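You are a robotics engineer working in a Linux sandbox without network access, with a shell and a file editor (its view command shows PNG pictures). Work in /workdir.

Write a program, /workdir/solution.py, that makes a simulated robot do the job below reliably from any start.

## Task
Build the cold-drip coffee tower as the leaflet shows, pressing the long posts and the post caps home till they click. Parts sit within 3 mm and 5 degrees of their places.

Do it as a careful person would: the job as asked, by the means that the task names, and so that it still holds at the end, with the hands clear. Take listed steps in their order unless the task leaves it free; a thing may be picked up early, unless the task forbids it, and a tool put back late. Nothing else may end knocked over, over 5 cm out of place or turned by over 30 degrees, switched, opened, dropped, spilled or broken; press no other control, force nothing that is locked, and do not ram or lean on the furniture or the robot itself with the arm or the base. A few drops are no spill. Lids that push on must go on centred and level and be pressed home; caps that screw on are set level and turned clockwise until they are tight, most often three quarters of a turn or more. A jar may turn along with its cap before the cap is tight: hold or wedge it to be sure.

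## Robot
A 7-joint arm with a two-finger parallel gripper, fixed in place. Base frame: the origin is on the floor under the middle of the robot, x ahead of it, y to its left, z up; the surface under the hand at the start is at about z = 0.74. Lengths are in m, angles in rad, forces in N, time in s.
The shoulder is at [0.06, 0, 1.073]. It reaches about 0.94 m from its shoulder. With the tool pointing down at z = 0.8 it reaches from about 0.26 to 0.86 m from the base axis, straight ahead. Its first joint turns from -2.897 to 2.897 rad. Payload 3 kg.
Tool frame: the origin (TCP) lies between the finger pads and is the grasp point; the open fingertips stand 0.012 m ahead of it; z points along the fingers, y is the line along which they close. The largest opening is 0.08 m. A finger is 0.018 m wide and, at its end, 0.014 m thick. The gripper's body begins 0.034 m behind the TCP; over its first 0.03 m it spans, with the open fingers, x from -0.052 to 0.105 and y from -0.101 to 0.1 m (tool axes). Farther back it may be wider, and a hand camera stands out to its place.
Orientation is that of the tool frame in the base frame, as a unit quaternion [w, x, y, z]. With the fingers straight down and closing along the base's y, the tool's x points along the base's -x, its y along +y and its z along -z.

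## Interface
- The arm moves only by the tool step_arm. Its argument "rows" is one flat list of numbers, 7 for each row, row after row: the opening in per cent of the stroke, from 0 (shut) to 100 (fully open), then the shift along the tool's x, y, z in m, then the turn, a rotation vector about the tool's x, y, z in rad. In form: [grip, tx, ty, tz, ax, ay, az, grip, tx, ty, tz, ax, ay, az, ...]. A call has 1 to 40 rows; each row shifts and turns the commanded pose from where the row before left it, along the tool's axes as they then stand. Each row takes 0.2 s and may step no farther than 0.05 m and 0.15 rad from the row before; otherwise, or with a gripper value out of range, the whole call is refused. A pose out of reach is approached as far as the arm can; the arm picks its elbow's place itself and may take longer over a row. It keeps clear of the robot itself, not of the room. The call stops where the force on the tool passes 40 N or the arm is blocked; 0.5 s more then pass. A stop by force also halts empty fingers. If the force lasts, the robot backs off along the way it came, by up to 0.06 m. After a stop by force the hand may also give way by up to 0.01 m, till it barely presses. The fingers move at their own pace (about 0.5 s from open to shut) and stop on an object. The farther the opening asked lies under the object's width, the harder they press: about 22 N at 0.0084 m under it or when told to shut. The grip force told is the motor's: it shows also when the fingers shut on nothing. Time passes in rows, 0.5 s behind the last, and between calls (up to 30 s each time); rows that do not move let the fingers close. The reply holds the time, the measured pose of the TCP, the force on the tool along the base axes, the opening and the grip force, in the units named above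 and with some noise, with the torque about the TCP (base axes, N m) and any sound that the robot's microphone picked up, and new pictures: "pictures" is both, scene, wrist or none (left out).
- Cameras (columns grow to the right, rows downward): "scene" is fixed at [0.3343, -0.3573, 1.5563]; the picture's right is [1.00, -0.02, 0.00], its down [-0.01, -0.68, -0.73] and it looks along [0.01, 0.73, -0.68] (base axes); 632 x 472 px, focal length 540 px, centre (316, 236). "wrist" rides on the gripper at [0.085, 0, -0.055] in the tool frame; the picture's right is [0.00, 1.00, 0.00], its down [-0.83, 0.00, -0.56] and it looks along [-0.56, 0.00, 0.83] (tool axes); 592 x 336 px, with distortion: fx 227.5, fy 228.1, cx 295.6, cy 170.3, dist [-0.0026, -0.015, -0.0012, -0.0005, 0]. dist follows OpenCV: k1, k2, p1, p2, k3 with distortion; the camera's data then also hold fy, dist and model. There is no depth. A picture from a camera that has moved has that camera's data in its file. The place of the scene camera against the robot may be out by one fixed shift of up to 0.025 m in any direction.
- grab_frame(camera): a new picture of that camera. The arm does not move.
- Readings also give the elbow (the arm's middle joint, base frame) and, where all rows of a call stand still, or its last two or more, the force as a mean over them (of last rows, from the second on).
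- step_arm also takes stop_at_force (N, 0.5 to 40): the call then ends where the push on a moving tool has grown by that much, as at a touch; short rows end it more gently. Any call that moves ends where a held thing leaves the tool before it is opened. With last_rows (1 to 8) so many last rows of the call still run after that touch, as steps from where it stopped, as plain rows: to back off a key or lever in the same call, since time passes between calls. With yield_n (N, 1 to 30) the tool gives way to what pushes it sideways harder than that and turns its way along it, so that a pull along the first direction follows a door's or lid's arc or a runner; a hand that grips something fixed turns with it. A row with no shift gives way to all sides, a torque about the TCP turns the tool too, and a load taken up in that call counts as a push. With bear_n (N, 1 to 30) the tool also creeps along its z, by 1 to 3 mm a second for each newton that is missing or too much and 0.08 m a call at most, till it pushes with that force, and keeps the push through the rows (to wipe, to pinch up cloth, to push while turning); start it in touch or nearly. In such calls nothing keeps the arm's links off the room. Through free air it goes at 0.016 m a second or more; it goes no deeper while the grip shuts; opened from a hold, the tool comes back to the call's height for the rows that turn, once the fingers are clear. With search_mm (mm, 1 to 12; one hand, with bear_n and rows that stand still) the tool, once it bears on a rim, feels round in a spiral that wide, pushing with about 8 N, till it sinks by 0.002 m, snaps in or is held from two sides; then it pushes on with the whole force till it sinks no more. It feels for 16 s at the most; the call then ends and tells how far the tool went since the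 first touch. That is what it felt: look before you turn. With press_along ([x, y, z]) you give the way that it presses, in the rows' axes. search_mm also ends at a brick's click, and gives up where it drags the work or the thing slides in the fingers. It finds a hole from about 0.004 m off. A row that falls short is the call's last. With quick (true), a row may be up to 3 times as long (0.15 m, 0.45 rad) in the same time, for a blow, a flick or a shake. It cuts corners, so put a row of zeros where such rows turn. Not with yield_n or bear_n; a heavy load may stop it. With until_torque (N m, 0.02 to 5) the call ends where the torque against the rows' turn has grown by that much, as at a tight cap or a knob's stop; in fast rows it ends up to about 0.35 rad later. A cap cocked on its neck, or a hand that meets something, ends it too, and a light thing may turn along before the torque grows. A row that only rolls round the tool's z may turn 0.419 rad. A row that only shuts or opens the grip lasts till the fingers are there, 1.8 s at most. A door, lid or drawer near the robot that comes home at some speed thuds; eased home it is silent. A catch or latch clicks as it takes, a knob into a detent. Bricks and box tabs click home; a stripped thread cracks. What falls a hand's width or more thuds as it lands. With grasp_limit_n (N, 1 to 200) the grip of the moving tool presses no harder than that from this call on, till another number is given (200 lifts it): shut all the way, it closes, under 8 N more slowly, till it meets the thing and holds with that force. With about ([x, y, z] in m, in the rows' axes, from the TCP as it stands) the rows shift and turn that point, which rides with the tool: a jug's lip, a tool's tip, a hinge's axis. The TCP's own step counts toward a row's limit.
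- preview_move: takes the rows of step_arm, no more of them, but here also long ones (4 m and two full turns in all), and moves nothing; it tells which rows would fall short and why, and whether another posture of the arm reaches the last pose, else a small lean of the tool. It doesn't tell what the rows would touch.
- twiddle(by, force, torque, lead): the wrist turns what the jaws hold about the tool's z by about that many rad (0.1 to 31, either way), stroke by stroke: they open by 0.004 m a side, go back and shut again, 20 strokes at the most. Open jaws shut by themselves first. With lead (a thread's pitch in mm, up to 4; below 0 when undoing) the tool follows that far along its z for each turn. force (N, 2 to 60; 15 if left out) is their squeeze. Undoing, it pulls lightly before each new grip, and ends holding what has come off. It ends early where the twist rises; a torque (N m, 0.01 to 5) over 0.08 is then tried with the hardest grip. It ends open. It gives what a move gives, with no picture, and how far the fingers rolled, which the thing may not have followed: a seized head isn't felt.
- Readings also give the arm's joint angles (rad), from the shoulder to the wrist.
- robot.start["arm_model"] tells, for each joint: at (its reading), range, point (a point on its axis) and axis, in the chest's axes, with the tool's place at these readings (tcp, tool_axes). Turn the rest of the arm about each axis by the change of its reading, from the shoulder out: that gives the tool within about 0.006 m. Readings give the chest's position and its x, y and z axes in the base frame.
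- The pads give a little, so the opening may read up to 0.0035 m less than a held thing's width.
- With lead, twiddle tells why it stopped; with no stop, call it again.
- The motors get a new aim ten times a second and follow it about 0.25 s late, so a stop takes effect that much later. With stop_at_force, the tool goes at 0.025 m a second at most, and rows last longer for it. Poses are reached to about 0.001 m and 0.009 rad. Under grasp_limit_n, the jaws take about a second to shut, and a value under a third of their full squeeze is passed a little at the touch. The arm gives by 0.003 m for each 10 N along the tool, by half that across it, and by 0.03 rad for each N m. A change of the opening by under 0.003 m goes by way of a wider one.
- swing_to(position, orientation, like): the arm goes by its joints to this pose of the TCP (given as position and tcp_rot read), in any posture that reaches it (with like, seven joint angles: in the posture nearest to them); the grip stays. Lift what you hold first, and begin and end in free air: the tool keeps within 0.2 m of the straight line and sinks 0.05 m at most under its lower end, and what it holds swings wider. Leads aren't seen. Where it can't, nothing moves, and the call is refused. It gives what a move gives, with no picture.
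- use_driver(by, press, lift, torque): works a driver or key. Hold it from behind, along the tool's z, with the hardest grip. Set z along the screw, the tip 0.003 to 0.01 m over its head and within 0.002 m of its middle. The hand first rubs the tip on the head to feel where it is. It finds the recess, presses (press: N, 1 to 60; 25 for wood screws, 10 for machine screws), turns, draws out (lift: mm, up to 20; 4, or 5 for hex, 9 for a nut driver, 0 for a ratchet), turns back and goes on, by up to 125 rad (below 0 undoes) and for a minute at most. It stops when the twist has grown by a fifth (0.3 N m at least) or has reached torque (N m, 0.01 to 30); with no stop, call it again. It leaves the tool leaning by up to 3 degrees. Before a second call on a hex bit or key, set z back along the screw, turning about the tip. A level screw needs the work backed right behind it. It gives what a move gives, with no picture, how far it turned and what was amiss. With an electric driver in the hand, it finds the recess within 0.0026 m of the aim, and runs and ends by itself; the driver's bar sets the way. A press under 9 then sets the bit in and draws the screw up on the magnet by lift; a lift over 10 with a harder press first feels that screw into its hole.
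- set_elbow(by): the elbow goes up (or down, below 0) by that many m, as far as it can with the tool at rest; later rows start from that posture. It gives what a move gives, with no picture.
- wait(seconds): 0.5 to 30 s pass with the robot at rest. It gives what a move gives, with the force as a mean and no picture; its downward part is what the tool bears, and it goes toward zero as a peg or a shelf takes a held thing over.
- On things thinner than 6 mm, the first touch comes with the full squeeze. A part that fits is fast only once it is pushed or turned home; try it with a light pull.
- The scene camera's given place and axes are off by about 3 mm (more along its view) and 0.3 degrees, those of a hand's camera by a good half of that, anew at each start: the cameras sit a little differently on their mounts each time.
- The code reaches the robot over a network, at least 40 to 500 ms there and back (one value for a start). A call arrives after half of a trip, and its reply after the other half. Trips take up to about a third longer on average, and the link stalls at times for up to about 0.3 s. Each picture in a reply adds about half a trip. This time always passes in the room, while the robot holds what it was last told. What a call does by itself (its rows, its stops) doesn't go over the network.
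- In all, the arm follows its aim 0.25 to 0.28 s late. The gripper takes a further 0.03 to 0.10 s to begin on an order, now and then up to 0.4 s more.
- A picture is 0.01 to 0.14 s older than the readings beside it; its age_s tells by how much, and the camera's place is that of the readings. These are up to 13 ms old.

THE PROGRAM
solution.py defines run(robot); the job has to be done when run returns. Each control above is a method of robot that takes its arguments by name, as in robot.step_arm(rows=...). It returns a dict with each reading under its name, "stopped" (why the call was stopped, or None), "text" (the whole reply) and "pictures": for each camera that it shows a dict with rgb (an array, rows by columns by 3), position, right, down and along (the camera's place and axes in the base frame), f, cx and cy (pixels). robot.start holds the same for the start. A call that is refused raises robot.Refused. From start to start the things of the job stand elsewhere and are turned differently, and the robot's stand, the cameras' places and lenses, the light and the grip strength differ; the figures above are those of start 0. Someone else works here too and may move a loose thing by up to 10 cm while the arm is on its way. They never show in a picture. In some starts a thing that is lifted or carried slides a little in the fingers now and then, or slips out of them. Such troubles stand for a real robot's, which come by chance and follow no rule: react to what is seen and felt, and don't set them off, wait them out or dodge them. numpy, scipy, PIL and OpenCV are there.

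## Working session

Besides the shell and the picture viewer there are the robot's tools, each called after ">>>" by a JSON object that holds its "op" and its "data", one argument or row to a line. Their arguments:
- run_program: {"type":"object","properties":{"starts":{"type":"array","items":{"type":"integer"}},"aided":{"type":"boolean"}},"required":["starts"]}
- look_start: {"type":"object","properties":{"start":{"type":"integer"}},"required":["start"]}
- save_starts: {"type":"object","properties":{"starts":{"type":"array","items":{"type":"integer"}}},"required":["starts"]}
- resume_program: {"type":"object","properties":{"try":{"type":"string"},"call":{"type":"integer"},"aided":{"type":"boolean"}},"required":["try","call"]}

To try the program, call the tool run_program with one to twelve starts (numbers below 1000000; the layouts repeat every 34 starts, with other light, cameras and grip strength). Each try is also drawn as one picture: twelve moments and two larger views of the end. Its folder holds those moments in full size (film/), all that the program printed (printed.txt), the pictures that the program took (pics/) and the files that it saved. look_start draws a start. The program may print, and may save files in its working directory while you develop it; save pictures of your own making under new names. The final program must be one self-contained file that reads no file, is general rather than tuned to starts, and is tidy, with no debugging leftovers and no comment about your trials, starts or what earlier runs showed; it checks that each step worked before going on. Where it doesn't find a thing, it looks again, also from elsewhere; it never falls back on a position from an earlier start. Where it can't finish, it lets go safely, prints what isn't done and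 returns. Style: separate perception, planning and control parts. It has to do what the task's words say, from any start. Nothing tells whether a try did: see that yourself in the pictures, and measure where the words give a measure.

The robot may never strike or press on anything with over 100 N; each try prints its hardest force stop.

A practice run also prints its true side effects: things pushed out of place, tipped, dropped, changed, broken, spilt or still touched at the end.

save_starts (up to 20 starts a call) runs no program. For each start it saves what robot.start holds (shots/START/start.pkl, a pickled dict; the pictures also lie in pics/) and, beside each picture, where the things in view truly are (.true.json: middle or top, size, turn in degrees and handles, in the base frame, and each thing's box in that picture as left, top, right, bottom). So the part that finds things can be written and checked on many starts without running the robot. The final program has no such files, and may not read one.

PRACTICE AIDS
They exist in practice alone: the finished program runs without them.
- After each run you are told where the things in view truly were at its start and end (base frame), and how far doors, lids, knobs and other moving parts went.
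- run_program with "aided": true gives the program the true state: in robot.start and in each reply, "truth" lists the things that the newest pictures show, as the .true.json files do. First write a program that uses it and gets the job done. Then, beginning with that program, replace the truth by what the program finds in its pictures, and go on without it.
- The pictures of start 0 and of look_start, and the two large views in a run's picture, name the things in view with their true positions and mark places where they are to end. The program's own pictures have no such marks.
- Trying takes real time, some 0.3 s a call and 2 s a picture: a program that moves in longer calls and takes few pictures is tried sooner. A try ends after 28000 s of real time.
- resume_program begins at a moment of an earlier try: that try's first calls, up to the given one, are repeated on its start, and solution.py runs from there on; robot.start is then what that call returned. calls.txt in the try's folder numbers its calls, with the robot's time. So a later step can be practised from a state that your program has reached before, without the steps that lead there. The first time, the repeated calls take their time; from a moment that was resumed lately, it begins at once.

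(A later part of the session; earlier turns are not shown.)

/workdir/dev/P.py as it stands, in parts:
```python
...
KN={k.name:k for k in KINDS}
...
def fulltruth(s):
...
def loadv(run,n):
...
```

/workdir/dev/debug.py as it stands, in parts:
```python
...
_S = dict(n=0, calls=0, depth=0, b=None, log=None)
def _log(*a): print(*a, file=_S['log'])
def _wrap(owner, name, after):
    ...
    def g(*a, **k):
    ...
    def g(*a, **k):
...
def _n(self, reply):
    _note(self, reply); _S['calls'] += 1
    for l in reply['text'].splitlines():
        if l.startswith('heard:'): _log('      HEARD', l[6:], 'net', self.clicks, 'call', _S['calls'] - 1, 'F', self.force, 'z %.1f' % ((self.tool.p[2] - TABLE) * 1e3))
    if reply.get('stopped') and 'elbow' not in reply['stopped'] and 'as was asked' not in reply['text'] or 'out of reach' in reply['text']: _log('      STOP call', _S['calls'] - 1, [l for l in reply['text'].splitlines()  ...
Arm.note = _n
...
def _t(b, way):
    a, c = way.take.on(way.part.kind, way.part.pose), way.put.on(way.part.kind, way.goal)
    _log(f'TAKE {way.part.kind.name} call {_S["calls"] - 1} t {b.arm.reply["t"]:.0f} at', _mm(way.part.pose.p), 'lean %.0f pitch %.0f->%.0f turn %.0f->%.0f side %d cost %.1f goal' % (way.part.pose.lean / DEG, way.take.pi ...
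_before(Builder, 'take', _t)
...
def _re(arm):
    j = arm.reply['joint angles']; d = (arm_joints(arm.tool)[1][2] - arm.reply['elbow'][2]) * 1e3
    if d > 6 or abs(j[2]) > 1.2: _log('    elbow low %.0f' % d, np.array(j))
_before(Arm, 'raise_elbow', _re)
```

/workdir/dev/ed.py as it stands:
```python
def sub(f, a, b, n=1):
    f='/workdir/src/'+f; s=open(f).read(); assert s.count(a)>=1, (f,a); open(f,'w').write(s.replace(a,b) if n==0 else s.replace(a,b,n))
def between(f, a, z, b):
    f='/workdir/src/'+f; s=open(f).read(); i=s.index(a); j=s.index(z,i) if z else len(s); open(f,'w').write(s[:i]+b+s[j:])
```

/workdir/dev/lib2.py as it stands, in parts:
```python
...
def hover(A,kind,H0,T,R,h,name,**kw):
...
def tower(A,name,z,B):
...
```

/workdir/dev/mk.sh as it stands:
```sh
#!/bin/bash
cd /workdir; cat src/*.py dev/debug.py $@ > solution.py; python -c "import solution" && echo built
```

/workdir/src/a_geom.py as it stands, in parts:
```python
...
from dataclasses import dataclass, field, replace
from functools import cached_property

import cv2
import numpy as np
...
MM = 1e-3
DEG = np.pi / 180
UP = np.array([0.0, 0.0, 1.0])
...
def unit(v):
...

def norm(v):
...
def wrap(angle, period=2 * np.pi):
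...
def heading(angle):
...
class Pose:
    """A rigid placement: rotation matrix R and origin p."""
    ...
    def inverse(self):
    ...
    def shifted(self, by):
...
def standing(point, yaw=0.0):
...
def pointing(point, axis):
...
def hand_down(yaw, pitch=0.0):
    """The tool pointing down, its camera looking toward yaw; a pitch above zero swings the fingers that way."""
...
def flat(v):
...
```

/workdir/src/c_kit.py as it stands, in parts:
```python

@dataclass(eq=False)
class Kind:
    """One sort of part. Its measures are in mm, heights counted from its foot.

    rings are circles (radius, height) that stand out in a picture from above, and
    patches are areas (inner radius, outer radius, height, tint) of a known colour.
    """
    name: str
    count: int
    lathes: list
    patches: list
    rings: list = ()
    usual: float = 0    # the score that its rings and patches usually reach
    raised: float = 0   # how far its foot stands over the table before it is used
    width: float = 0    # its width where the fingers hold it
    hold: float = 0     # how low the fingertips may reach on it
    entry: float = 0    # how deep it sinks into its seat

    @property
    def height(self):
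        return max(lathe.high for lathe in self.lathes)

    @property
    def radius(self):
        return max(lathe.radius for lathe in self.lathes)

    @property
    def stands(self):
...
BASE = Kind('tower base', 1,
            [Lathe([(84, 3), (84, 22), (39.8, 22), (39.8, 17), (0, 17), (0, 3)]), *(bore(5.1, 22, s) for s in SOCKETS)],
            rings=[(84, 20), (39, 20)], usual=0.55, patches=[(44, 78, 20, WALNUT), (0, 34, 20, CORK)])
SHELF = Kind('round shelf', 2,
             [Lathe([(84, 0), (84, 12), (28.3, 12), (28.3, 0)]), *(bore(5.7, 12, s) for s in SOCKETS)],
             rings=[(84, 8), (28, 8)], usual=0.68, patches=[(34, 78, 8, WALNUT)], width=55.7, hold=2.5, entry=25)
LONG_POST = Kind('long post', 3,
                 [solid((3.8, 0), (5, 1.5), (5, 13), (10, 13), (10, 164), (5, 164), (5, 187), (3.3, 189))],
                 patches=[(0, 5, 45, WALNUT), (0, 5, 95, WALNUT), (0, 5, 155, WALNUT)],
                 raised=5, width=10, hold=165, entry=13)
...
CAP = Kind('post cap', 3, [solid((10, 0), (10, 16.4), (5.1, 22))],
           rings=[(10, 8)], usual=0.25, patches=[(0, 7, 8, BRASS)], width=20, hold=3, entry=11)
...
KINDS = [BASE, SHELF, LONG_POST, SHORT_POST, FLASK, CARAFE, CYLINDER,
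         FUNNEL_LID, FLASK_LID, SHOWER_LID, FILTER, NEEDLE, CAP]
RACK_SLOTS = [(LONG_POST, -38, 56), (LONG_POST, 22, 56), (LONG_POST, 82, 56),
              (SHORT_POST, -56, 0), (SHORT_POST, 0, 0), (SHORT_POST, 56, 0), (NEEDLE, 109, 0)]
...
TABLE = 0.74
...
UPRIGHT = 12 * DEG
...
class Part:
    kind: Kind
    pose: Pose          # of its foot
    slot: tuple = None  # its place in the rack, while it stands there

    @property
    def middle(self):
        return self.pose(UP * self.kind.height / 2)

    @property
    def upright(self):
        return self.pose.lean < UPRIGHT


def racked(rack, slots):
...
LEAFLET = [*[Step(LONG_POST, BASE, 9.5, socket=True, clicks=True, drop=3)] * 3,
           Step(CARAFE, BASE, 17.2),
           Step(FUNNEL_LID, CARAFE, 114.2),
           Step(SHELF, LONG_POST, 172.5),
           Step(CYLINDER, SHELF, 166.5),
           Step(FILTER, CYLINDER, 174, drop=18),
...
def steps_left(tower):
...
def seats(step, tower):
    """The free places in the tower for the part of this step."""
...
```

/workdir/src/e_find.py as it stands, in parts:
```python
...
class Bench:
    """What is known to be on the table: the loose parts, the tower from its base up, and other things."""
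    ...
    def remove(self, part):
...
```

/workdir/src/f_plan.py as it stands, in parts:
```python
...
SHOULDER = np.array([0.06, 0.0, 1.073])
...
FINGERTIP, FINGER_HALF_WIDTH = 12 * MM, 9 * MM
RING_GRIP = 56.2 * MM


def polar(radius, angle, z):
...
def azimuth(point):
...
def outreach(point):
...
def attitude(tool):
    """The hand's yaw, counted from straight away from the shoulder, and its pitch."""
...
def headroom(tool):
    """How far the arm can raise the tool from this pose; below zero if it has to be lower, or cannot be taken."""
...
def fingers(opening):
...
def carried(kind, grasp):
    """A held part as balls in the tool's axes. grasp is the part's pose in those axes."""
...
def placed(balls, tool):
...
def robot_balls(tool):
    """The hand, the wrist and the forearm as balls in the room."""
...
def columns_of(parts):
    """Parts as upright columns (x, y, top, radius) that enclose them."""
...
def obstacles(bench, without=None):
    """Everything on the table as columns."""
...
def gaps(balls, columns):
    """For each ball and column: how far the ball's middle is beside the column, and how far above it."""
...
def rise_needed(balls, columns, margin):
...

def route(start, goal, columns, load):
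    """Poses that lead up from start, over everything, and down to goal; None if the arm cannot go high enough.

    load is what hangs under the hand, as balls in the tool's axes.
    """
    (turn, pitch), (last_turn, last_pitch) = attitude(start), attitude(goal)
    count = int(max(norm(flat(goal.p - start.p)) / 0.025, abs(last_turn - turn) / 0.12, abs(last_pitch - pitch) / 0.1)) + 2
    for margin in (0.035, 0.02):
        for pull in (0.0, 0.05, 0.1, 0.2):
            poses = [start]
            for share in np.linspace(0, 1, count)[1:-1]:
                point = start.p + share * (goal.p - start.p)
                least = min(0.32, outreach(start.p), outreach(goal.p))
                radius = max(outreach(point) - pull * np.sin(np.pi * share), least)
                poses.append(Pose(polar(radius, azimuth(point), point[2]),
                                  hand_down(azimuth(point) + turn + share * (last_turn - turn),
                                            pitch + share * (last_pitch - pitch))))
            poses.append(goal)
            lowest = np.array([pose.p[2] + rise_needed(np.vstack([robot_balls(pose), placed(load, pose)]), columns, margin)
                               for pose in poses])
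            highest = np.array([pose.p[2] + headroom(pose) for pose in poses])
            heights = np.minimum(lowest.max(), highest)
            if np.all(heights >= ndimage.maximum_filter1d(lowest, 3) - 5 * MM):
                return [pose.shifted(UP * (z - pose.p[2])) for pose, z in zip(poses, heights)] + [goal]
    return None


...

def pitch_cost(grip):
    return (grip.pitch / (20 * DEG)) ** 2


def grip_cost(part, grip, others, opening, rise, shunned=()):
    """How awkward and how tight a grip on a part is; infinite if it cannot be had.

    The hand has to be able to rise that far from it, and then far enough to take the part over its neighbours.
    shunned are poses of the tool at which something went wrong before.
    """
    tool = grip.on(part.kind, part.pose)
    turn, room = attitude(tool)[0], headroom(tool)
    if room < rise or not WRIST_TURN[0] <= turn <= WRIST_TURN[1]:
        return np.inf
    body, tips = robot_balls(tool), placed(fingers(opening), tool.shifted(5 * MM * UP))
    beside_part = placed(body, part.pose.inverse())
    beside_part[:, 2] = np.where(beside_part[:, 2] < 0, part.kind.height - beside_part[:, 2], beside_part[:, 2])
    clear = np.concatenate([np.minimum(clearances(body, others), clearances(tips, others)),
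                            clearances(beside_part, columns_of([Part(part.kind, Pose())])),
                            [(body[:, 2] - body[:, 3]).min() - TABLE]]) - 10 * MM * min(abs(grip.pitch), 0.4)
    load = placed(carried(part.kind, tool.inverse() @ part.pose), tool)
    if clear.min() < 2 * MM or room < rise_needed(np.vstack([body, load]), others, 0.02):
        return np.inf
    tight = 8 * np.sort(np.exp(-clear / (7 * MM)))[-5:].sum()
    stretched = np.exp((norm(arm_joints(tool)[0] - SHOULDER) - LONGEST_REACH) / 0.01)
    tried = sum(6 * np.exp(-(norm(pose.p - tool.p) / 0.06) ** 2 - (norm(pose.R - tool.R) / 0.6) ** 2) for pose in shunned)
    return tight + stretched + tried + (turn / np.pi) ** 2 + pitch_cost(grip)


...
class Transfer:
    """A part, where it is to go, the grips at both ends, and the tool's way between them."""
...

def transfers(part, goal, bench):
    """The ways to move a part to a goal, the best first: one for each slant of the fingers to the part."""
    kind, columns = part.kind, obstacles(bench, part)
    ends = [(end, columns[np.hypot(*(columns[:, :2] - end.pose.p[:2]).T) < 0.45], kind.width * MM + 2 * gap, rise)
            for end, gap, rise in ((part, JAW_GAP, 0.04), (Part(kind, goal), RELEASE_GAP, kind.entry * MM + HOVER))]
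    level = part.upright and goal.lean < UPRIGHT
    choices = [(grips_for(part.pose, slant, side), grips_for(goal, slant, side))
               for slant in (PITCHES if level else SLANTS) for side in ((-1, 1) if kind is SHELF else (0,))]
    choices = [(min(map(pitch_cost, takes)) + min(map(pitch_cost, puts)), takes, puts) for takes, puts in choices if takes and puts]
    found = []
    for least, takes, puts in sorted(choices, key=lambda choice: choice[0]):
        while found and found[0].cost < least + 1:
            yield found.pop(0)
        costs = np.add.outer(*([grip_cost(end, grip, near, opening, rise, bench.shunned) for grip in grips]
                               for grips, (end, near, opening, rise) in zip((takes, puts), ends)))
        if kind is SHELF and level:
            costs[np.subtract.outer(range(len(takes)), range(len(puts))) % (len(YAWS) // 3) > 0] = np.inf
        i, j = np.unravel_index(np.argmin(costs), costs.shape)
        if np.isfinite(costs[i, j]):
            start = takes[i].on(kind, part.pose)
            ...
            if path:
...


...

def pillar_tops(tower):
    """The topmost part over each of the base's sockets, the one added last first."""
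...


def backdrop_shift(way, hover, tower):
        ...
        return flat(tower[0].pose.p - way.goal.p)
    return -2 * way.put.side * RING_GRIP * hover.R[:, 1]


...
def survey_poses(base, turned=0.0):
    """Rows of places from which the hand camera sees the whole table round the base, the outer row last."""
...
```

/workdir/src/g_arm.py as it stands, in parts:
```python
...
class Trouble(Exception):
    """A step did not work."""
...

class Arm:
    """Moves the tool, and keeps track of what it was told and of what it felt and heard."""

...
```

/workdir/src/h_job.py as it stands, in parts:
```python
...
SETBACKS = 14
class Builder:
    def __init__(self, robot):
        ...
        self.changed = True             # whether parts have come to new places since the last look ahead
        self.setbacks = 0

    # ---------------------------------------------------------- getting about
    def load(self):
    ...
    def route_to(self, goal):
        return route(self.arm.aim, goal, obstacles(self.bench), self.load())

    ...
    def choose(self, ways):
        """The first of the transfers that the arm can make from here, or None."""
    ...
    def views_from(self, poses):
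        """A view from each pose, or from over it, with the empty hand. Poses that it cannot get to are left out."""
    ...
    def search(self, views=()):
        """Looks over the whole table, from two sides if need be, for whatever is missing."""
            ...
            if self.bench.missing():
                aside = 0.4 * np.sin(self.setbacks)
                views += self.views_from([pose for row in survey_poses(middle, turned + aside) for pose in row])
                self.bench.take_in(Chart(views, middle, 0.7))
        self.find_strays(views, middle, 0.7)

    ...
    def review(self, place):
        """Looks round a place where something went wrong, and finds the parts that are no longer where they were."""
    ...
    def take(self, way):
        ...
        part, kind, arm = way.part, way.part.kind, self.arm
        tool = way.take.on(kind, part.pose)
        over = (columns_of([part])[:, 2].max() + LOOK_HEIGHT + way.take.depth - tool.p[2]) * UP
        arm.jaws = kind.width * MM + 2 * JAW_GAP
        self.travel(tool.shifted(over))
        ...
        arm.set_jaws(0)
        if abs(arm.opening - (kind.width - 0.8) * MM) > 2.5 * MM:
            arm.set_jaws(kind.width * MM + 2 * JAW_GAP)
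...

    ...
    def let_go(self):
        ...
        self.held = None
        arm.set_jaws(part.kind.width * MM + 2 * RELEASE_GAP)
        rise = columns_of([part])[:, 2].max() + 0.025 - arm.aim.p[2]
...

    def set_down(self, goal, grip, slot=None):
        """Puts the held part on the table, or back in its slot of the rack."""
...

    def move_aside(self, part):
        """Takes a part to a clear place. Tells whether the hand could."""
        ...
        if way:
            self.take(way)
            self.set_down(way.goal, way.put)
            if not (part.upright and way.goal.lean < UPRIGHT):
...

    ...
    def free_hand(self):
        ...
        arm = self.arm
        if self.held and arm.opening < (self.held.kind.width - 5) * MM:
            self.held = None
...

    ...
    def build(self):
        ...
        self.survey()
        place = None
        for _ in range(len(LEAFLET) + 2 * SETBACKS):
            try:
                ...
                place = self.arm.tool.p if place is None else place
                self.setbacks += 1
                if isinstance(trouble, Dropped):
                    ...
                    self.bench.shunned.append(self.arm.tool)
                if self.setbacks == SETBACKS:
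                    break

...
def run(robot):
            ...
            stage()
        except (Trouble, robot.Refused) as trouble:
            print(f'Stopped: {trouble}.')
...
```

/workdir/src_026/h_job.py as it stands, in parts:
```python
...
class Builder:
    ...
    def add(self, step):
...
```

View /workdir/view/a.png

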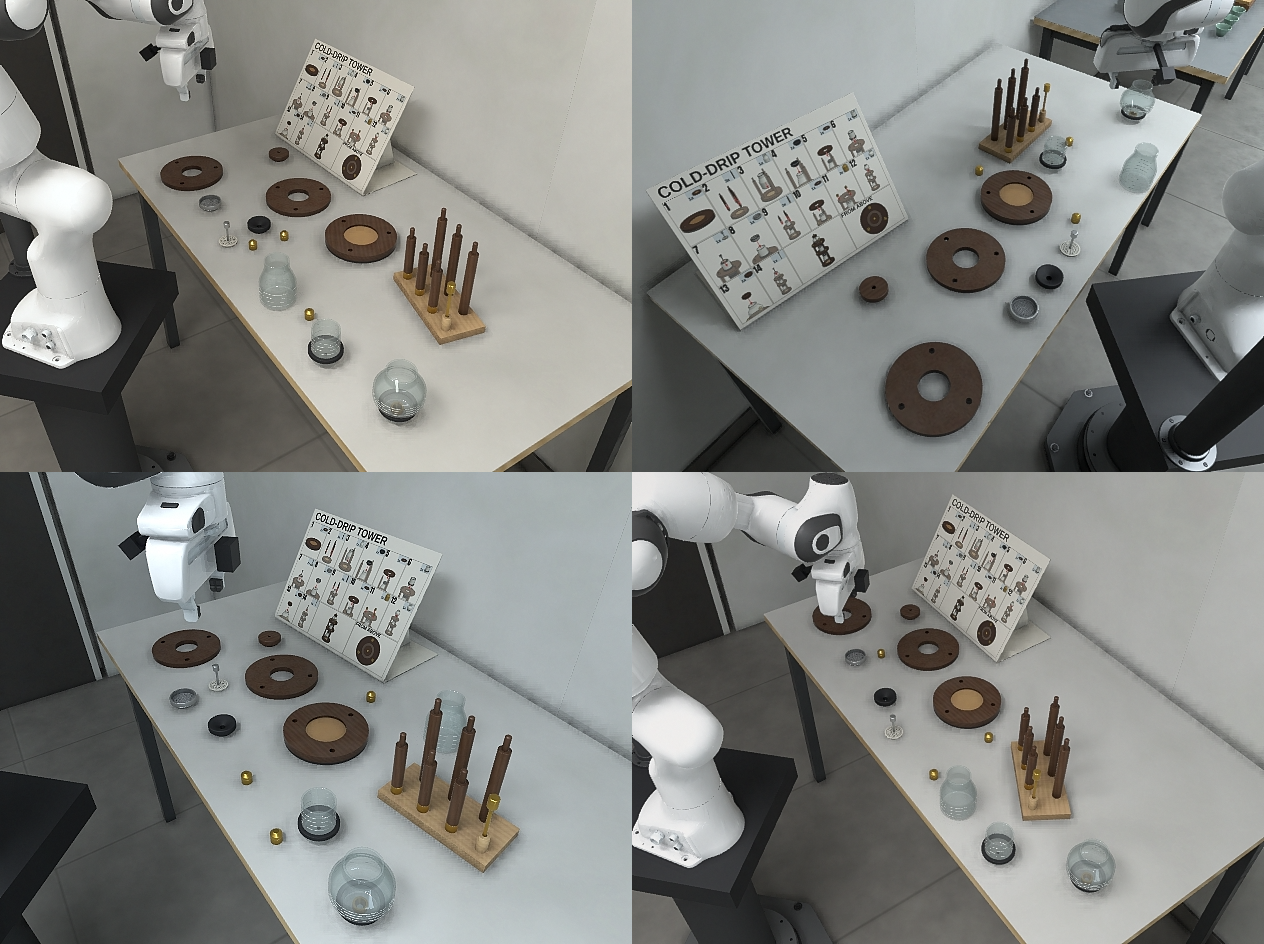

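```bash
cd /workdir; python - <<'E'
exec(open('dev/ed.py').read())
import re
# ---- kit: holds
sub('c_kit.py', '''@dataclass(eq=False)
class Kind:''', '''@dataclass
class Hold:
    """Where the fingers take a part, in mm: how low on it they reach, its width there, and how far off its axis."""
    height: float
    width: float
    offset: float = 0


@dataclass(eq=False)
class Kind:''')
sub('c_kit.py', '''    width: float = 0    # its width where the fingers hold it
    hold: float = 0     # how low the fingertips may reach on it
    entry: float = 0    # how deep it sinks into its seat
''', '''    entry: float = 0    # how deep it sinks into its seat
    holds: tuple = ()   # for when it stands upright
    spare: tuple = ()   # more holds, for when it has fallen over
''')
s=open('src/c_kit.py').read()
s=s.replace("width=55.7, hold=2.5,", "holds=(Hold(2.5, 55.7, -56.2), Hold(2.5, 55.7, 56.2)),")
s=re.sub(r"width=([\d.]+), hold=([\d.]+),", r"holds=(Hold(\2, \1),),", s)
s=s.replace("holds=(Hold(165, 10),), entry=13)", "entry=13, holds=(Hold(165, 10),), spare=tuple(Hold(z, 20) for z in (16, 40, 65, 90, 115, 143)))")
s=s.replace("holds=(Hold(108, 10),), entry=13)", "entry=13, holds=(Hold(108, 10),), spare=tuple(Hold(z, 20) for z in (4, 25, 45, 65, 86)))")
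s=s.replace("holds=(Hold(111, 16),), entry=107)", "entry=107, holds=(Hold(111, 16),),\n              spare=tuple(Hold(z, 6) for z in (30, 60, 88)))")
s=s.replace("holds=(Hold(58, 55),), entry=17.5)", "entry=17.5, holds=(Hold(58, 55),), spare=(Hold(28, 55), Hold(43, 55)))")
open('src/c_kit.py','w').write(s)

# ---- planning
sub('f_plan.py', "RING_GRIP = 56.2 * MM\n", "")
between('f_plan.py', "def route(", "def pitch_cost(", '''def sweep(start, goal, bulge):
    """Poses from start to goal, level with the lower of the two, on a curve that bulges so far toward the robot."""
    (turn, pitch), (last_turn, last_pitch) = attitude(start), attitude(goal)
    chord = flat(goal.p - start.p)
    count = int(max((norm(chord) + abs(bulge)) / 0.025, abs(last_turn - turn) / 0.12, abs(last_pitch - pitch) / 0.1)) + 3
    inward = unit(np.cross(UP, chord))
    inward *= np.sign(inward @ (SHOULDER - start.p))
    poses = []
    for share in np.linspace(0, 1, count)[1:-1]:
        point = start.p + share * chord + bulge * np.sin(np.pi * share) * inward
        radius = max(outreach(point), min(0.32, outreach(start.p), outreach(goal.p)))
        poses.append(Pose(polar(radius, azimuth(point), min(start.p[2], goal.p[2])),
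                          hand_down(azimuth(point) + turn + share * (last_turn - turn), pitch + share * (last_pitch - pitch))))
    return [start, *poses, goal]


def route(start, goal, columns, load, low):
    """Poses that lead from start to goal, round or over everything; None if the arm cannot go high enough.

    load is what hangs under the hand, as balls in the tool's axes. A low route climbs only where it has to, so that
    a part that slips does not fall far; any other stays at its greatest height all the way.
    """
    for margin in (0.035, 0.02):
        options = []
        for bulge in (0.0, 0.04, -0.04, 0.08, -0.08, 0.2):
            poses = sweep(start, goal, bulge)
            lowest = np.array([pose.p[2] + max(rise_needed(robot_balls(pose), columns, margin),
                                               rise_needed(placed(load, pose), columns, 0.02 if low else margin))
                               for pose in poses])
            lowest = ndimage.maximum_filter1d(lowest, 3)
            apart = np.abs(np.subtract.outer(range(len(poses)), range(len(poses))))
            heights = np.minimum((lowest - low * 0.03 * apart).max(1), [pose.p[2] + headroom(pose) for pose in poses])
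            if np.all(heights >= lowest - 5 * MM):
                options.append((heights.mean() + 0.3 * abs(bulge), poses, heights))
                if not low:
                    break
        if options:
            _, poses, heights = min(options, key=lambda option: option[0])
            return [pose.shifted(UP * (z - pose.p[2])) for pose, z in zip(poses, heights)] + [goal]
    return None


@dataclass
class Grip:
    """How the hand stands when it holds a part."""
    yaw: float
    pitch: float
    hold: Hold

    @property
    def depth(self):
        """How far the fingers reach under the tool's origin."""
        return FINGERTIP * np.cos(self.pitch) + FINGER_HALF_WIDTH * abs(np.sin(self.pitch))

    def opening(self, gap):
        return self.hold.width * MM + 2 * gap

    def on(self, pose):
        """The tool's pose for a part in this pose."""
        R = hand_down(self.yaw, self.pitch)
        lift = self.hold.height * MM - FINGERTIP * R[:, 2] @ pose.axis + FINGER_HALF_WIDTH * abs(R[:, 0] @ pose.axis)
        point = pose(lift * UP) + self.hold.offset * MM * R[:, 1]
        return Pose(point + max(TABLE + 2 * MM + self.depth - point[2], 0) * UP, R)


YAWS = np.arange(36) * 10 * DEG
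PITCHES = np.array([0, 10, -10, 20, -20, 27, -27, 34, -34, 42, -42]) * DEG
SLANTS, STEEPEST = np.arange(-180, 180, 4) * DEG, 66 * DEG
JAW_GAP, RELEASE_GAP, HOVER = 9 * MM, 4 * MM, 12 * MM


def grips_for(pose, slant, hold):
    """The grips in which the fingers close level, and meet a part in this pose at that slant to its axis."""
    if np.sin(pose.lean) < np.sin(UPRIGHT):
        options = [(pose.yaw + yaw, slant - np.pi * (pose.axis[2] < 0)) for yaw in YAWS]
    else:
        toward = np.arctan2(pose.axis[1], pose.axis[0])
        options = [(toward, slant - pose.lean), (toward + np.pi, slant + pose.lean)]
    return [Grip(yaw, wrap(pitch), hold) for yaw, pitch in options if abs(wrap(pitch)) < STEEPEST]


''')
sub('f_plan.py', "def grip_cost(part, grip, others, opening, rise, shunned=()):", "def grip_cost(part, grip, others, gap, rise, shunned=()):")
sub('f_plan.py', "    tool = grip.on(part.kind, part.pose)\n", "    tool = grip.on(part.pose)\n")
sub('f_plan.py', "placed(fingers(opening), tool.shifted(5 * MM * UP))", "placed(fingers(grip.opening(gap)), tool.shifted(5 * MM * UP))")
sub('f_plan.py', "    return tight + stretched + tried + (turn / np.pi) ** 2 + pitch_cost(grip)", "    lever = 25 * norm(flat(tool.p - part.middle)) * (not part.upright)\n    return tight + stretched + tried + lever + (turn / np.pi) ** 2 + pitch_cost(grip)")
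between('f_plan.py', "def transfers(", "def pillar_tops(", '''def close_to(columns, point):
    return columns[np.hypot(*(columns[:, :2] - point[:2]).T) < 0.45]


def can_take(part, bench):
    near = close_to(obstacles(bench, part), part.middle)
    holds = part.kind.holds + (() if part.upright else part.kind.spare)
    return any(np.isfinite(grip_cost(part, grip, near, JAW_GAP, 0.04)) for hold in holds
               for slant in (PITCHES if part.upright else SLANTS) for grip in grips_for(part.pose, slant, hold))


def transfers(part, goal, bench):
    """The ways to move a part to a goal, the best first: one for each hold and each slant of the fingers to the part."""
    kind, columns = part.kind, obstacles(bench, part)
    here, there = close_to(columns, part.middle), close_to(columns, goal.p)
    level = part.upright and goal.lean < UPRIGHT
    choices = [(grips_for(part.pose, slant, hold), grips_for(goal, slant, hold))
               for slant in (PITCHES if level else SLANTS) for hold in kind.holds + (() if level else kind.spare)]
    choices = [(min(map(pitch_cost, takes)) + min(map(pitch_cost, puts)), takes, puts) for takes, puts in choices if takes and puts]
    found = []
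    for least, takes, puts in [*sorted(choices, key=lambda choice: choice[0]), (np.inf, [], [])]:
        while found and found[0][0] < least + 1:
            cost, take, put = found.pop(0)
            start = take.on(part.pose)
            path = route(start, put.on(goal), columns, carried(kind, start.inverse() @ part.pose), low=True)
            if path:
                yield Transfer(part, goal, take, put, cost, [start, *path])
        costs = [grip_cost(part, grip, here, JAW_GAP, 0.04, bench.shunned) for grip in takes]
        if np.isfinite(costs).any():
            rise = kind.entry * MM + HOVER
            costs = np.add.outer(costs, [grip_cost(Part(kind, goal), grip, there, RELEASE_GAP, rise, bench.shunned) for grip in puts])
            if kind is SHELF and level:
                costs[np.subtract.outer(range(len(takes)), range(len(puts))) % (len(YAWS) // 3) > 0] = np.inf
            i, j = np.unravel_index(np.argmin(costs), costs.shape)
            if np.isfinite(costs[i, j]):
                found = sorted([*found, (costs[i, j], takes[i], puts[j])], key=lambda option: option[0])


def ways_to_fit(step, bench):
    """The ways to do a step. A fallen part goes first, then those near the tower, which hinders more as it grows."""
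    parts = [part for part in bench.loose if part.kind is step.kind and (part.upright or step.kind is not SHELF)]
    for part in sorted(parts, key=lambda part: (part.upright, norm(part.pose.p - bench.tower[0].pose.p))):
        for seat in sorted(seats(step, bench.tower), key=lambda pose: -outreach(pose.p)):
            yield from transfers(part, seat.shifted(step.drop * MM * UP), bench)


def imagined(bench, gone=(), come=()):
    """The bench as it would be without some of its loose parts, and with others."""
    other = copy(bench)
    other.loose = [part for part in bench.loose if part not in gone] + list(come)
    return other


def stranded(bench):
    """The parts that the hand could not bring to the tower from where they are when their turn comes."""
    future, found = bench, []
    for step in steps_left(bench.tower):
        way = next(ways_to_fit(step, future), None)
        part = way.part if way else next((part for part in future.loose if part.kind is step.kind), None)
        if part and not way:
            found.append(part)
        future = imagined(future, gone=[part])
        future.tower = future.tower + [Part(step.kind, seats(step, future.tower)[0])]
    return found


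def in_the_way(part, bench):
    """The fewest of its neighbours that have to go before the hand can get at a part."""
    others = sorted((other for other in bench.loose if other is not part and other.kind.stands),
                    key=lambda other: norm(flat(other.middle - part.middle)) - other.kind.radius)[:4]
    groups = (group for count in range(4) for group in combinations(others, count))
    return next((group for group in groups if can_take(part, imagined(bench, gone=group))), ())


def free_spots(part, bench):
    """Clear places within easy reach, the best first. They lie between places where parts stood, so on the table."""
    columns = obstacles(bench, part)
    spots = [a + share * (b - a) for a in bench.spots for b in bench.spots for share in (0.2, 0.35, 0.5)]
    room = gaps(np.c_[spots, np.zeros(len(spots))], columns)[0].min(1) - part.kind.radius
    shy = [bench.tower[0], *(other for other in bench.loose if not other.upright and other is not part)]
    merit = [min(free, 0.06 if part.upright else 0.12) - 0.2 * abs(outreach(spot) - 0.52)
             + min(0.28, *(norm(flat(spot - other.middle)) for other in shy)) if free > 0.015 else -1
             for spot, free in zip(spots, room)]
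    best = []
    for i in np.argsort(merit)[::-1]:
        if merit[i] > 0 and len(best) < 6 and all(norm(spots[i] - spot) > 0.05 for spot in [part.pose.p, *best]):
            best.append(spots[i])
    return best


def ways_to_stand(part, bench):
    """The ways to stand a part in a clear place."""
    if part.kind.stands and can_take(part, bench):
        for spot in free_spots(part, bench):
            yield from transfers(part, standing(spot, part.pose.yaw), bench)


def ways_to_lay(part, bench):
    """The ways to lay a fallen part in a clear place, from which the hand can bring it to its seat."""
    kind = part.kind
    if part.upright or kind is SHELF or not can_take(part, bench):
        return
    step = next(step for step in steps_left(bench.tower) if step.kind is kind)
    for spot in free_spots(part, bench):
        for turn in (180, 135, -135, 90, -90, 45, -45, 0):
            axis = heading(azimuth(spot) + turn * DEG)
            laid = Part(kind, pointing(spot - kind.height / 2 * axis + kind.radius * UP, axis))
            columns = columns_of([laid])
            if (gaps(columns, obstacles(bench, part))[0] - columns[:, 3:]).min() > 0.015:
                there = imagined(bench, gone=[part], come=[laid])
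                known = any(other.kind is step.guide for other in bench.tower)
                onward = transfers(laid, seats(step, bench.tower)[0], there) if known else ways_to_stand(laid, there)
                if next(onward, None) or not (known or kind.stands):
                    yield from transfers(part, laid.pose, bench)


def pressing_pose(part, bench):
    """A pose in which the shut fingertips rest on top of a part, or None."""
    grips = [Grip(yaw, pitch, Hold(part.kind.height / MM, 0)) for pitch in PITCHES for yaw in YAWS[::2]]
    columns = obstacles(bench, part)
    costs = [grip_cost(part, grip, columns, 0.0, 0.01, bench.shunned) for grip in grips]
    tool = grips[np.argmin(costs)].on(part.pose)
    return tool.shifted(-FINGERTIP * flat(tool.axis)) if np.isfinite(min(costs)) else None


''')
sub('f_plan.py', "-2 * way.put.side * RING_GRIP * hover.R[:, 1]", "-2 * way.put.hold.offset * MM * hover.R[:, 1]")
sub('a_geom.py', "from functools import cached_property\n", "from functools import cached_property\nfrom itertools import chain, combinations\n")

# ---- job
s=open('src/h_job.py').read()
s=s.replace("way.take.on(kind, part.pose)","way.take.on(part.pose)").replace("kind.width * MM + 2 * JAW_GAP","way.take.opening(JAW_GAP)")
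s=s.replace("abs(arm.opening - (kind.width - 0.8) * MM) > 2.5 * MM","abs(arm.opening - way.take.opening(-0.4 * MM)) > 2.5 * MM")
s=s.replace("part.kind.width * MM + 2 * RELEASE_GAP","self.way.put.opening(RELEASE_GAP)")
s=s.replace("arm.opening < (self.held.kind.width - 5) * MM","arm.opening < self.way.take.opening(-2.5 * MM)")
s=s.replace("route(self.arm.aim, goal, obstacles(self.bench), self.load())","route(self.arm.aim, goal, obstacles(self.bench), self.load(), low=self.held is not None)")
open('src/h_job.py','w').write(s)
between('h_job.py', "    def move_aside(", "        self.take(way)\n        self.arm.clicks", '''    def move_aside(self, ways):
        """Takes a part to a clear place, by the first of these ways that the arm can make. Tells whether there was one."""
        way = self.choose(ways)
        if way:
            self.take(way)
            self.set_down(way.goal, way.put)
            if not (way.part.upright and way.goal.lean < UPRIGHT):
                self.review(self.bench.loose[-1].middle)
        return way is not None

    def make_way(self, part):
        """Moves a part to where the hand can bring it from, or else what stands in its way. Tells whether it could."""
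        bench = self.bench
        if self.move_aside(chain(ways_to_stand(part, bench), ways_to_lay(part, bench))):
            return True
        return any([self.move_aside(ways_to_stand(other, bench)) for other in in_the_way(part, bench)])

    def prepare(self):
        """Stands up a part that has fallen over, or moves one that is badly placed. Tells whether there was any."""
        bench = self.bench
        fallen = [part for part in bench.loose if not part.upright]
        if any(self.move_aside(ways_to_stand(part, bench)) for part in fallen):
            return True
        way = self.choose(ways_to_fit(steps_left(bench.tower)[0], bench))
        on_tower = [part for part in fallen if not (way and way.part is part)
                    and norm(flat(part.middle - bench.tower[0].pose.p)) < BASE.radius + part.kind.height / 2]
        return any(self.make_way(part) for part in on_tower + stranded(bench) if part not in self.staged)

    def advance(self, step):
        """Does the step, or what has to be done before it."""
        if self.changed and self.prepare():
            return
        self.changed = False
        wanted = [part for part in self.bench.loose if part.kind is step.kind]
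        if not wanted:
            self.search()
            if not any(part.kind is step.kind for part in self.bench.loose):
                raise Lost(f'the {step.kind.name} is nowhere to be seen')
            return
        way = self.choose(ways_to_fit(step, self.bench))
        if way is None:
            if not any(self.make_way(part) for part in wanted):
                raise Trouble(f'the hand cannot get at the {step.kind.name}')
            return
''')
E
grep -n "staged" src/*.py
```

```text
src/h_job.py:326:        return any(self.make_way(part) for part in on_tower + stranded(bench) if part not in self.staged)
```

```bash
cd /workdir; python - <<'E'
exec(open('dev/ed.py').read())
sub('h_job.py', "if part not in self.staged)", "if not part.staged)")
sub('c_kit.py', '''    pose: Pose          # of its foot
    slot: tuple = None  # its place in the rack, while it stands there
''', '''    pose: Pose            # of its foot
    slot: tuple = None    # its place in the rack, while it stands there
    staged: bool = False  # whether the hand has already put it in a better place
''')
sub('h_job.py', '''            self.set_down(way.goal, way.put)
            if not''', '''            self.set_down(way.goal, way.put)
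            self.bench.loose[-1].staged = True
            if not''')
sub('g_arm.py', '''class Arm:''', '''class Lost(Exception):
    """A part that the job needs cannot be found."""


class Arm:''')
sub('h_job.py', "except (Trouble, robot.Refused) as trouble:", "except (Trouble, Lost, robot.Refused) as trouble:")
sub('h_job.py', "len(LEAFLET) + 2 * SETBACKS", "len(LEAFLET) + 3 * SETBACKS")
sub('h_job.py', '''                aside = 0.4 * np.sin(self.setbacks)
                views += self.views_from([pose for row in survey_poses(middle, turned + aside) for pose in row])
''', '''                self.sweeps += 1
                views += self.views_from([pose for row in survey_poses(middle, turned + 0.3 * np.sin(self.sweeps)) for pose in row])
''')
sub('h_job.py', "        self.setbacks = 0\n", "        self.sweeps = 0                 # how often the table has been searched, each time from a little elsewhere\n")
sub('h_job.py', "        place = None\n        for _", "        place, setbacks = None, 0\n        for _")
sub('h_job.py', "self.setbacks += 1", "setbacks += 1")
sub('h_job.py', "if self.setbacks ==", "if setbacks ==")
s=open('dev/debug.py').read()
s=s.replace("way.take.on(way.part.kind, way.part.pose), way.put.on(way.part.kind, way.goal)","way.take.on(way.part.pose), way.put.on(way.goal)").replace("side %d","hold %d").replace("way.take.side","way.take.hold.offset or way.take.hold.height")
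s=s.replace("reply.get('stopped') and 'elbow' not in reply['stopped'] and 'as was asked' not in reply['text'] or 'out of reach' in reply['text']","(reply['stopped'] and 'as was asked' not in reply['text'] or 'out of reach' in reply['text']) and not _S.get('elbow')")
s=s.replace("    if d > 6 or abs(j[2]) > 1.2: _log(","    _S['elbow'] = 1\n    if d > 25 or abs(j[2]) > 1.2: _log(")
s+="_wrap(Arm, 'raise_elbow', lambda *a: _S.update(elbow=0))\n"
open('dev/debug.py','w').write(s)
E
cat dev/plan.py
```

```text
import sys,time; sys.path.insert(0,'/workdir/dev')
from P import *
import os
def bench_of(s):
    f=f'/workdir/dev/bench/{s%34}.pkl'
    T=fulltruth(s); B=Bench(); b=T['tower base'][0]; B.tower=[Part(BASE,standing(b.p,b.yaw+90*DEG))]
    B.rack=standing(flat(T['short post'][1].p)+UP*TABLE,T['short post'][1].yaw); B.loose=racked(B.rack,RACK_SLOTS)
    for k in KINDS[1:]:
        if not k.raised: B.loose+=[Part(k,standing(P.p,P.yaw+90*DEG)) for P in T[k.name]]
    if os.path.exists(f):
        d=pickle.load(open(f,'rb')); B.clutter=d['clutter']; B.loose=[p for p in B.loose if p.kind is not CAP]+[Part(CAP,standing(p)) for n,p in d['parts'] if n=='post cap']
    B.spots=[flat(p.pose.p)+UP*TABLE for p in B.parts]
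    return B
if __name__=='__main__':
  for s in map(int,sys.argv[1:]):
    B=bench_of(s); t=time.time(); o=[]
    for st in LEAFLET:
        w=next(ways_to_fit(st,B),None); have=[p for p in B.loose if p.kind is st.kind]; n=st.kind.name[:3]+st.kind.name[-1]
        if have and not w:
            w2=next(ways_aside(have[0],B),None); o.append(f'{n}:NONE(r{outreach(have[0].pose.p):.2f},d{norm(flat(have[0].pose.p-B.tower[0].pose.p)):.2f},{"stage %d"%(w2.take.pitch/DEG) if w2 else "stuck"})')
        elif w and (w.take.pitch or w.cost>8): o.append(f'{n}:{w.take.pitch/DEG:.0f}/{w.cost:.0f}')
        if have: B.loose.remove(w.part if w else have[0])
        B.tower.append(Part(st.kind,seats(st,B.tower)[0]))
    print(s,'r%.2f'%outreach(B.tower[0].pose.p),' '.join(o),'%.0fs'%(time.time()-t),flush=True)
```

```bash
cd /workdir; cat > dev/plan.py <<'E'
import sys,time; sys.path.insert(0,'/workdir/dev')
from P import *
import os
def bench_of(s):
    f=f'/workdir/dev/bench/{s%34}.pkl'
    T=fulltruth(s); B=Bench(); b=T['tower base'][0]; B.tower=[Part(BASE,standing(b.p,b.yaw+90*DEG))]
    B.rack=standing(flat(T['short post'][1].p)+UP*TABLE,T['short post'][1].yaw); B.loose=racked(B.rack,RACK_SLOTS)
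    for k in KINDS[1:]:
        if not k.raised: B.loose+=[Part(k,standing(P.p,P.yaw+90*DEG)) for P in T[k.name]]
    if os.path.exists(f):
        d=pickle.load(open(f,'rb')); B.clutter=d['clutter']; B.loose=[p for p in B.loose if p.kind is not CAP]+[Part(CAP,standing(p)) for n,p in d['parts'] if n=='post cap']
    B.spots=[flat(p.pose.p)+UP*TABLE for p in B.parts]
    return B
def bench_from(run,n):
    v=loadv(run,n); st=v.state; B=Bench(); B.tower,B.loose=v.tower,v.loose; B.clutter=st['clutter']; B.spots=st['spots']; B.rack=Pose(*st['rack']); B.slots=[(KN[k],u,w) for k,u,w in st['slots']]
    return B
def nm(k): return k.name[:2]+k.name.split()[1][:2]
class Dry(Builder):
    """The job's logic with no robot."""
    def __init__(s,B): s.bench=B; s.changed=True; s.held=None; s.o=[]; s.arm=type('A',(),dict(clicks=99))(); s.tall=[]
    def choose(s,ways): return next(iter(ways),None)
    def take(s,way):
        s.bench.remove(way.part); s.way=way; g=way.path[0].inverse()@way.part.pose
        top=max((p@g).p[2] for p in way.path)-TABLE; s.tall.append(top) if way.part.kind is LONG_POST else 0
        s.tag=f'{nm(way.part.kind)}:{way.take.pitch/DEG:.0f}'+(f'>{way.put.pitch/DEG:.0f}h{way.take.hold.height:.0f}' if not way.part.upright else '')+f'/{way.cost:.0f}'
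    def set_down(s,goal,grip,slot=None): s.bench.add(Part(s.way.part.kind,goal)); s.o.append(('LAY ' if goal.lean>1 else 'STAND ')+s.tag)
    def fit(s,step,way):
        s.bench.tower.append(Part(step.kind,way.goal.shifted(-step.drop*MM*UP)))
        if abs(way.take.pitch)>.4 or way.cost>25 or not way.part.upright: s.o.append(s.tag)
    def review(s,p): s.changed=True
    def search(s): pass
    def press(s,*a): pass
    def secure(s): pass
    def go(s,stop=20):
        t=time.time()
        try:
            for _ in range(40):
                if len(s.bench.tower)<stop: s.advance(steps_left(s.bench.tower)[0])
        except (Trouble,Lost) as e: s.o.append(f'FAIL {e}')
        return ', '.join(s.o)+' | '+' '.join('%.0f'%(z*1e3) for z in s.tall)+' | %.0fs'%(time.time()-t)
if __name__=='__main__':
  for s in map(int,sys.argv[1:]):
    B=bench_of(s); print(s,'r%.2f'%outreach(B.tower[0].pose.p),Dry(B).go(),flush=True)
E
export OMP_NUM_THREADS=1; python dev/plan.py $(seq 0 16) > /tmp/p1 2>&1 & python dev/plan.py $(seq 17 33) > /tmp/p2 2>&1; wait; cat /tmp/p1 /tmp/p2
```

```text
0 r0.56 FAIL the post cap is nowhere to be seen | 42 129 42 | 14s
1 r0.59 FAIL the post cap is nowhere to be seen | 42 42 42 | 15s
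2 r0.67 FAIL the post cap is nowhere to be seen | 42 42 167 | 16s
3 r0.64 FAIL the post cap is nowhere to be seen | 42 161 42 | 19s
4 r0.48 FAIL the post cap is nowhere to be seen | 42 42 136 | 14s
5 r0.66 STAND glca:20/4, FAIL the post cap is nowhere to be seen | 42 42 44 | 23s
6 r0.53 FAIL the post cap is nowhere to be seen | 42 42 167 | 14s
7 r0.53 FAIL the post cap is nowhere to be seen | 42 42 167 | 13s
8 r0.66 poca:27/25, FAIL the post cap is nowhere to be seen | 42 42 167 | 12s
9 r0.63 FAIL the post cap is nowhere to be seen | 42 42 42 | 13s
10 r0.77 FAIL the post cap is nowhere to be seen | 42 42 42 | 14s
11 r0.56 FAIL the post cap is nowhere to be seen | 42 42 161 | 16s
12 r0.49 STAND poca:20/10, FAIL the post cap is nowhere to be seen | 42 165 42 | 24s
13 r0.61 FAIL the post cap is nowhere to be seen | 42 42 42 | 15s
14 r0.60 FAIL the post cap is nowhere to be seen | 42 167 42 | 14s
15 r0.46 STAND fuli:0/0, poca:-34/40, FAIL the post cap is nowhere to be seen | 42 165 167 | 17s
16 r0.73 FAIL the post cap is nowhere to be seen | 42 42 42 | 11s
17 r0.62 FAIL the post cap is nowhere to be seen | 42 159 42 | 19s
18 r0.53 FAIL the post cap is nowhere to be seen | 42 42 167 | 14s
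19 r0.49 FAIL the post cap is nowhere to be seen | 42 42 42 | 13s
20 r0.69 FAIL the post cap is nowhere to be seen | 42 42 42 | 14s
21 r0.70 FAIL the post cap is nowhere to be seen | 42 42 45 | 15s
22 r0.54 FAIL the post cap is nowhere to be seen | 42 42 42 | 15s
23 r0.54 FAIL the post cap is nowhere to be seen | 42 42 135 | 13s
24 r0.50 FAIL the post cap is nowhere to be seen | 42 42 167 | 13s
25 r0.58 STAND fuli:0/0, FAIL the post cap is nowhere to be seen | 42 42 167 | 19s
26 r0.58 FAIL the post cap is nowhere to be seen | 42 42 42 | 12s
27 r0.58 FAIL the post cap is nowhere to be seen | 42 154 42 | 13s
28 r0.47 FAIL the post cap is nowhere to be seen | 42 42 42 | 14s
29 r0.47 STAND poca:0/1, FAIL the post cap is nowhere to be seen | 42 183 42 | 23s
30 r0.47 STAND fuli:0/0, FAIL the post cap is nowhere to be seen | 42 164 42 | 21s
31 r0.58 grcy:34/20, FAIL the post cap is nowhere to be seen | 42 42 42 | 14s
32 r0.63 FAIL the post cap is nowhere to be seen | 42 42 167 | 12s
33 r0.60 FAIL the post cap is nowhere to be seen | 42 42 178 | 11s
```

```bash
cd /workdir; python - <<'E'
exec(open('dev/ed.py').read())
between('f_plan.py', "def sweep(", "@dataclass\nclass Grip", '''BULGES = sorted([*product((0, 0.05, -0.05, 0.1, -0.1), repeat=2), (0.2, 0.2)], key=norm)


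def sweep(start, goal, early, late):
    """Poses from start to goal, level with the lower of the two, on a curve that bulges toward the robot early and late."""
    (turn, pitch), (last_turn, last_pitch) = attitude(start), attitude(goal)
    chord = flat(goal.p - start.p)
    length = norm(chord) + norm([early, late])
    count = int(max(length / 0.025, abs(last_turn - turn) / 0.12, abs(last_pitch - pitch) / 0.1)) + 3
    inward = unit(np.cross(UP, chord))
    inward *= np.sign(inward @ (SHOULDER - start.p))
    poses = []
    for share in np.linspace(0, 1, count)[1:-1]:
        point = start.p + share * chord + (early + share * (late - early)) * np.sin(np.pi * share) * inward
        radius = max(outreach(point), min(0.32, outreach(start.p), outreach(goal.p)))
        poses.append(Pose(polar(radius, azimuth(point), min(start.p[2], goal.p[2])),
                          hand_down(azimuth(point) + turn + share * (last_turn - turn), pitch + share * (last_pitch - pitch))))
    return [start, *poses, goal]


def route(start, goal, columns, load, low):
    """Poses that lead from start to goal, round or over everything; None if the arm cannot go high enough.

    load is what hangs under the hand, as balls in the tool's axes. A low route climbs only where it has to, so that
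    a part that slips does not fall far; any other stays at its greatest height all the way.
    """
    for margin in (0.035, 0.02):
        options = []
        for bulge in BULGES:
            poses = sweep(start, goal, *bulge)
            needed = np.array([pose.p[2] + max(rise_needed(robot_balls(pose), columns, margin),
                                               rise_needed(placed(load, pose), columns, 0.02 if low else margin))
                               for pose in poses])
            lowest = ndimage.maximum_filter1d(needed, 3)
            apart = np.abs(np.subtract.outer(range(len(poses)), range(len(poses))))
            heights = np.minimum((lowest - low * 0.03 * apart).max(1), [pose.p[2] + headroom(pose) for pose in poses])
            if np.all(heights >= lowest - 5 * MM):
                options.append((heights.max() + heights.mean() + 0.5 * norm(bulge), poses, heights))
                if not low or heights.max() < max(needed[0], needed[-1]) + 0.03:
                    break
        if options:
            _, poses, heights = min(options, key=lambda option: option[0])
            return [pose.shifted(UP * (z - pose.p[2])) for pose, z in zip(poses, heights)] + [goal]
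    return None


''')
sub('a_geom.py', "chain, combinations", "chain, combinations, product")
s=open('dev/plan.py').read()
s=s.replace("    return B\ndef bench_from","    while sum(p.kind is CAP for p in B.loose)<3: B.loose.append(Part(CAP,standing(free_spots(Part(CAP,Pose()),B)[0])))\n    return B\ndef bench_from")
open('dev/plan.py','w').write(s)
E
export OMP_NUM_THREADS=1; python dev/plan.py $(seq 0 16) > /tmp/p1 2>&1 & python dev/plan.py $(seq 17 33) > /tmp/p2 2>&1; wait; cat /tmp/p1 /tmp/p2
```

```text
0 r0.56  | 42 42 42 | 13s
1 r0.59  | 42 42 42 | 19s
2 r0.67  | 42 42 167 | 21s
3 r0.64  | 42 42 42 | 16s
4 r0.48  | 42 42 134 | 19s
5 r0.66 STAND glca:20/4 | 42 42 42 | 26s
6 r0.53  | 42 42 167 | 15s
7 r0.53 flli:-34/14 | 42 42 167 | 21s
8 r0.66 poca:27/25 | 42 42 167 | 19s
9 r0.63  | 42 42 42 | 17s
10 r0.77 vane:27/11 | 42 42 42 | 14s
11 r0.56  | 42 42 167 | 16s
12 r0.49 STAND poca:0/2 | 42 42 42 | 25s
13 r0.61  | 42 42 42 | 15s
14 r0.60  | 42 42 42 | 16s
15 r0.46 STAND fuli:0/1, poca:-34/40 | 42 165 167 | 26s
16 r0.73  | 42 42 42 | 16s
17 r0.62  | 42 42 42 | 18s
18 r0.53  | 42 42 167 | 19s
19 r0.49  | 42 42 42 | 16s
20 r0.69  | 42 42 42 | 16s
21 r0.70  | 42 42 42 | 16s
22 r0.54  | 42 42 42 | 18s
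23 r0.54  | 42 42 42 | 18s
24 r0.50  | 42 42 42 | 20s
25 r0.58 STAND fuli:0/1 | 42 42 166 | 28s
26 r0.58  | 42 42 42 | 15s
27 r0.58  | 42 42 42 | 16s
28 r0.47  | 42 42 42 | 13s
29 r0.47 STAND poca:0/1 | 42 42 42 | 23s
30 r0.47 STAND fuli:10/6 | 42 42 42 | 23s
31 r0.58 grcy:34/20 | 42 42 42 | 16s
32 r0.63  | 42 42 42 | 18s
33 r0.60  | 42 42 42 | 13s
```

```bash
cd /workdir; python - <<'E'
exec(open('dev/ed.py').read())
sub('f_plan.py', "key=lambda pose: -outreach(pose.p)):", "key=lambda pose: -norm(pose.p - part.pose.p)):")
E
export OMP_NUM_THREADS=1; python dev/plan.py 2 4 6 7 8 10 > /tmp/p1 2>&1 & python dev/plan.py 11 15 18 25 16 21 > /tmp/p2 2>&1; wait; cat /tmp/p1 /tmp/p2
cat > dev/fall.py <<'E'
from plan import *
for a in sys.argv[1:]:
    run,n,stop=a.split(':'); B=bench_from(run,int(n)); print(a,[(p.kind.name,int(p.pose.lean/DEG)) for p in B.loose if not p.upright]); print('   ',Dry(B).go(int(stop)),flush=True)
E
cd dev; python fall.py 029_start72:35:4 029_start73:42:4
```

```text
2 r0.67  | 42 42 167 | 21s
4 r0.48  | 42 42 42 | 20s
6 r0.53  | 42 42 42 | 17s
7 r0.53 flli:-34/14 | 42 42 42 | 20s
8 r0.66 poca:27/25 | 42 42 42 | 21s
10 r0.77 vane:27/11 | 42 42 42 | 21s
11 r0.56  | 42 167 42 | 22s
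15 r0.46 STAND fuli:0/1, poca:-34/40 | 42 167 42 | 34s
18 r0.53  | 42 42 42 | 20s
25 r0.58 STAND fuli:0/1 | 42 42 42 | 26s
16 r0.73  | 42 42 42 | 19s
21 r0.70  | 42 42 42 | 18s
029_start72:35:4 [('long post', 97)]
    lopo:-33>64h90/41 | 216 135 | 23s
029_start73:42:4 [('long post', 76)]
    FAIL the hand cannot get at the long post |  | 51s
```

```bash
cd /workdir/dev; cat > /tmp/d.py <<'E'
import sys; sys.path.insert(0,'/workdir/dev')
from plan import *
B=bench_from('029_start73',42); p=[p for p in B.loose if not p.upright][0]
print(can_take(p,B), outreach(B.tower[0].pose.p))
near=obstacles(B,p)
for h in p.kind.holds+p.kind.spare:
    r=[(round(grip_cost(p,g,near,JAW_GAP,.04),1),int(g.pitch/DEG),int(g.yaw/DEG)) for s in SLANTS for g in grips_for(p.pose,s,h)]
    print(h.height,sorted(r)[:3])
st=LEAFLET[0]
for spot in free_spots(p,B):
    o=[]
    for turn in (180, 135, -135, 90, -90, 45, -45, 0):
        axis=heading(azimuth(spot)+turn*DEG); laid=Part(p.kind,pointing(spot-p.kind.height/2*axis+p.kind.radius*UP,axis)); c=columns_of([laid])
        room=(gaps(c,obstacles(B,p))[0]-c[:,3:]).min()
        w=room>.015 and next(transfers(laid,seats(st,B.tower)[0],imagined(B,[p],[laid])),None)
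        w2=room>.015 and next(transfers(p,laid.pose,B),None)
        o.append('%d:%s/%s'%(turn,w and '%.0f(%.0f>%.0f h%d)'%(w.cost,w.take.pitch/DEG,w.put.pitch/DEG,w.take.hold.height),w2 and '%.0f'%w2.cost) if room>.015 else '-')
    print(spot,'r%.2f'%outreach(spot),*o)
E
python /tmp/d.py
```

```text
False 0.6564598064836233
165 [(inf, -64, 145), (inf, -63, 325), (inf, -60, 145)]
16 [(inf, -64, 145), (inf, -63, 325), (inf, -60, 145)]
40 [(inf, -64, 145), (inf, -63, 325), (inf, -60, 145)]
65 [(inf, -64, 145), (inf, -63, 325), (inf, -60, 145)]
90 [(inf, -64, 145), (inf, -63, 325), (inf, -60, 145)]
115 [(inf, -64, 145), (inf, -63, 325), (inf, -60, 145)]
143 [(inf, -64, 145), (inf, -63, 325), (inf, -60, 145)]
[0.6  0.12 0.74] r0.55 - - - - - - - -
[0.28 0.44 0.74] r0.49 - - - - - - - -
[0.29 0.65 0.74] r0.69 - - - - - - - -
[0.24 0.6  0.74] r0.63 - - - - - - - -
[0.32 0.48 0.74] r0.55 - - - - - - - -
[0.76 0.14 0.74] r0.71 - - - - - - - -
```

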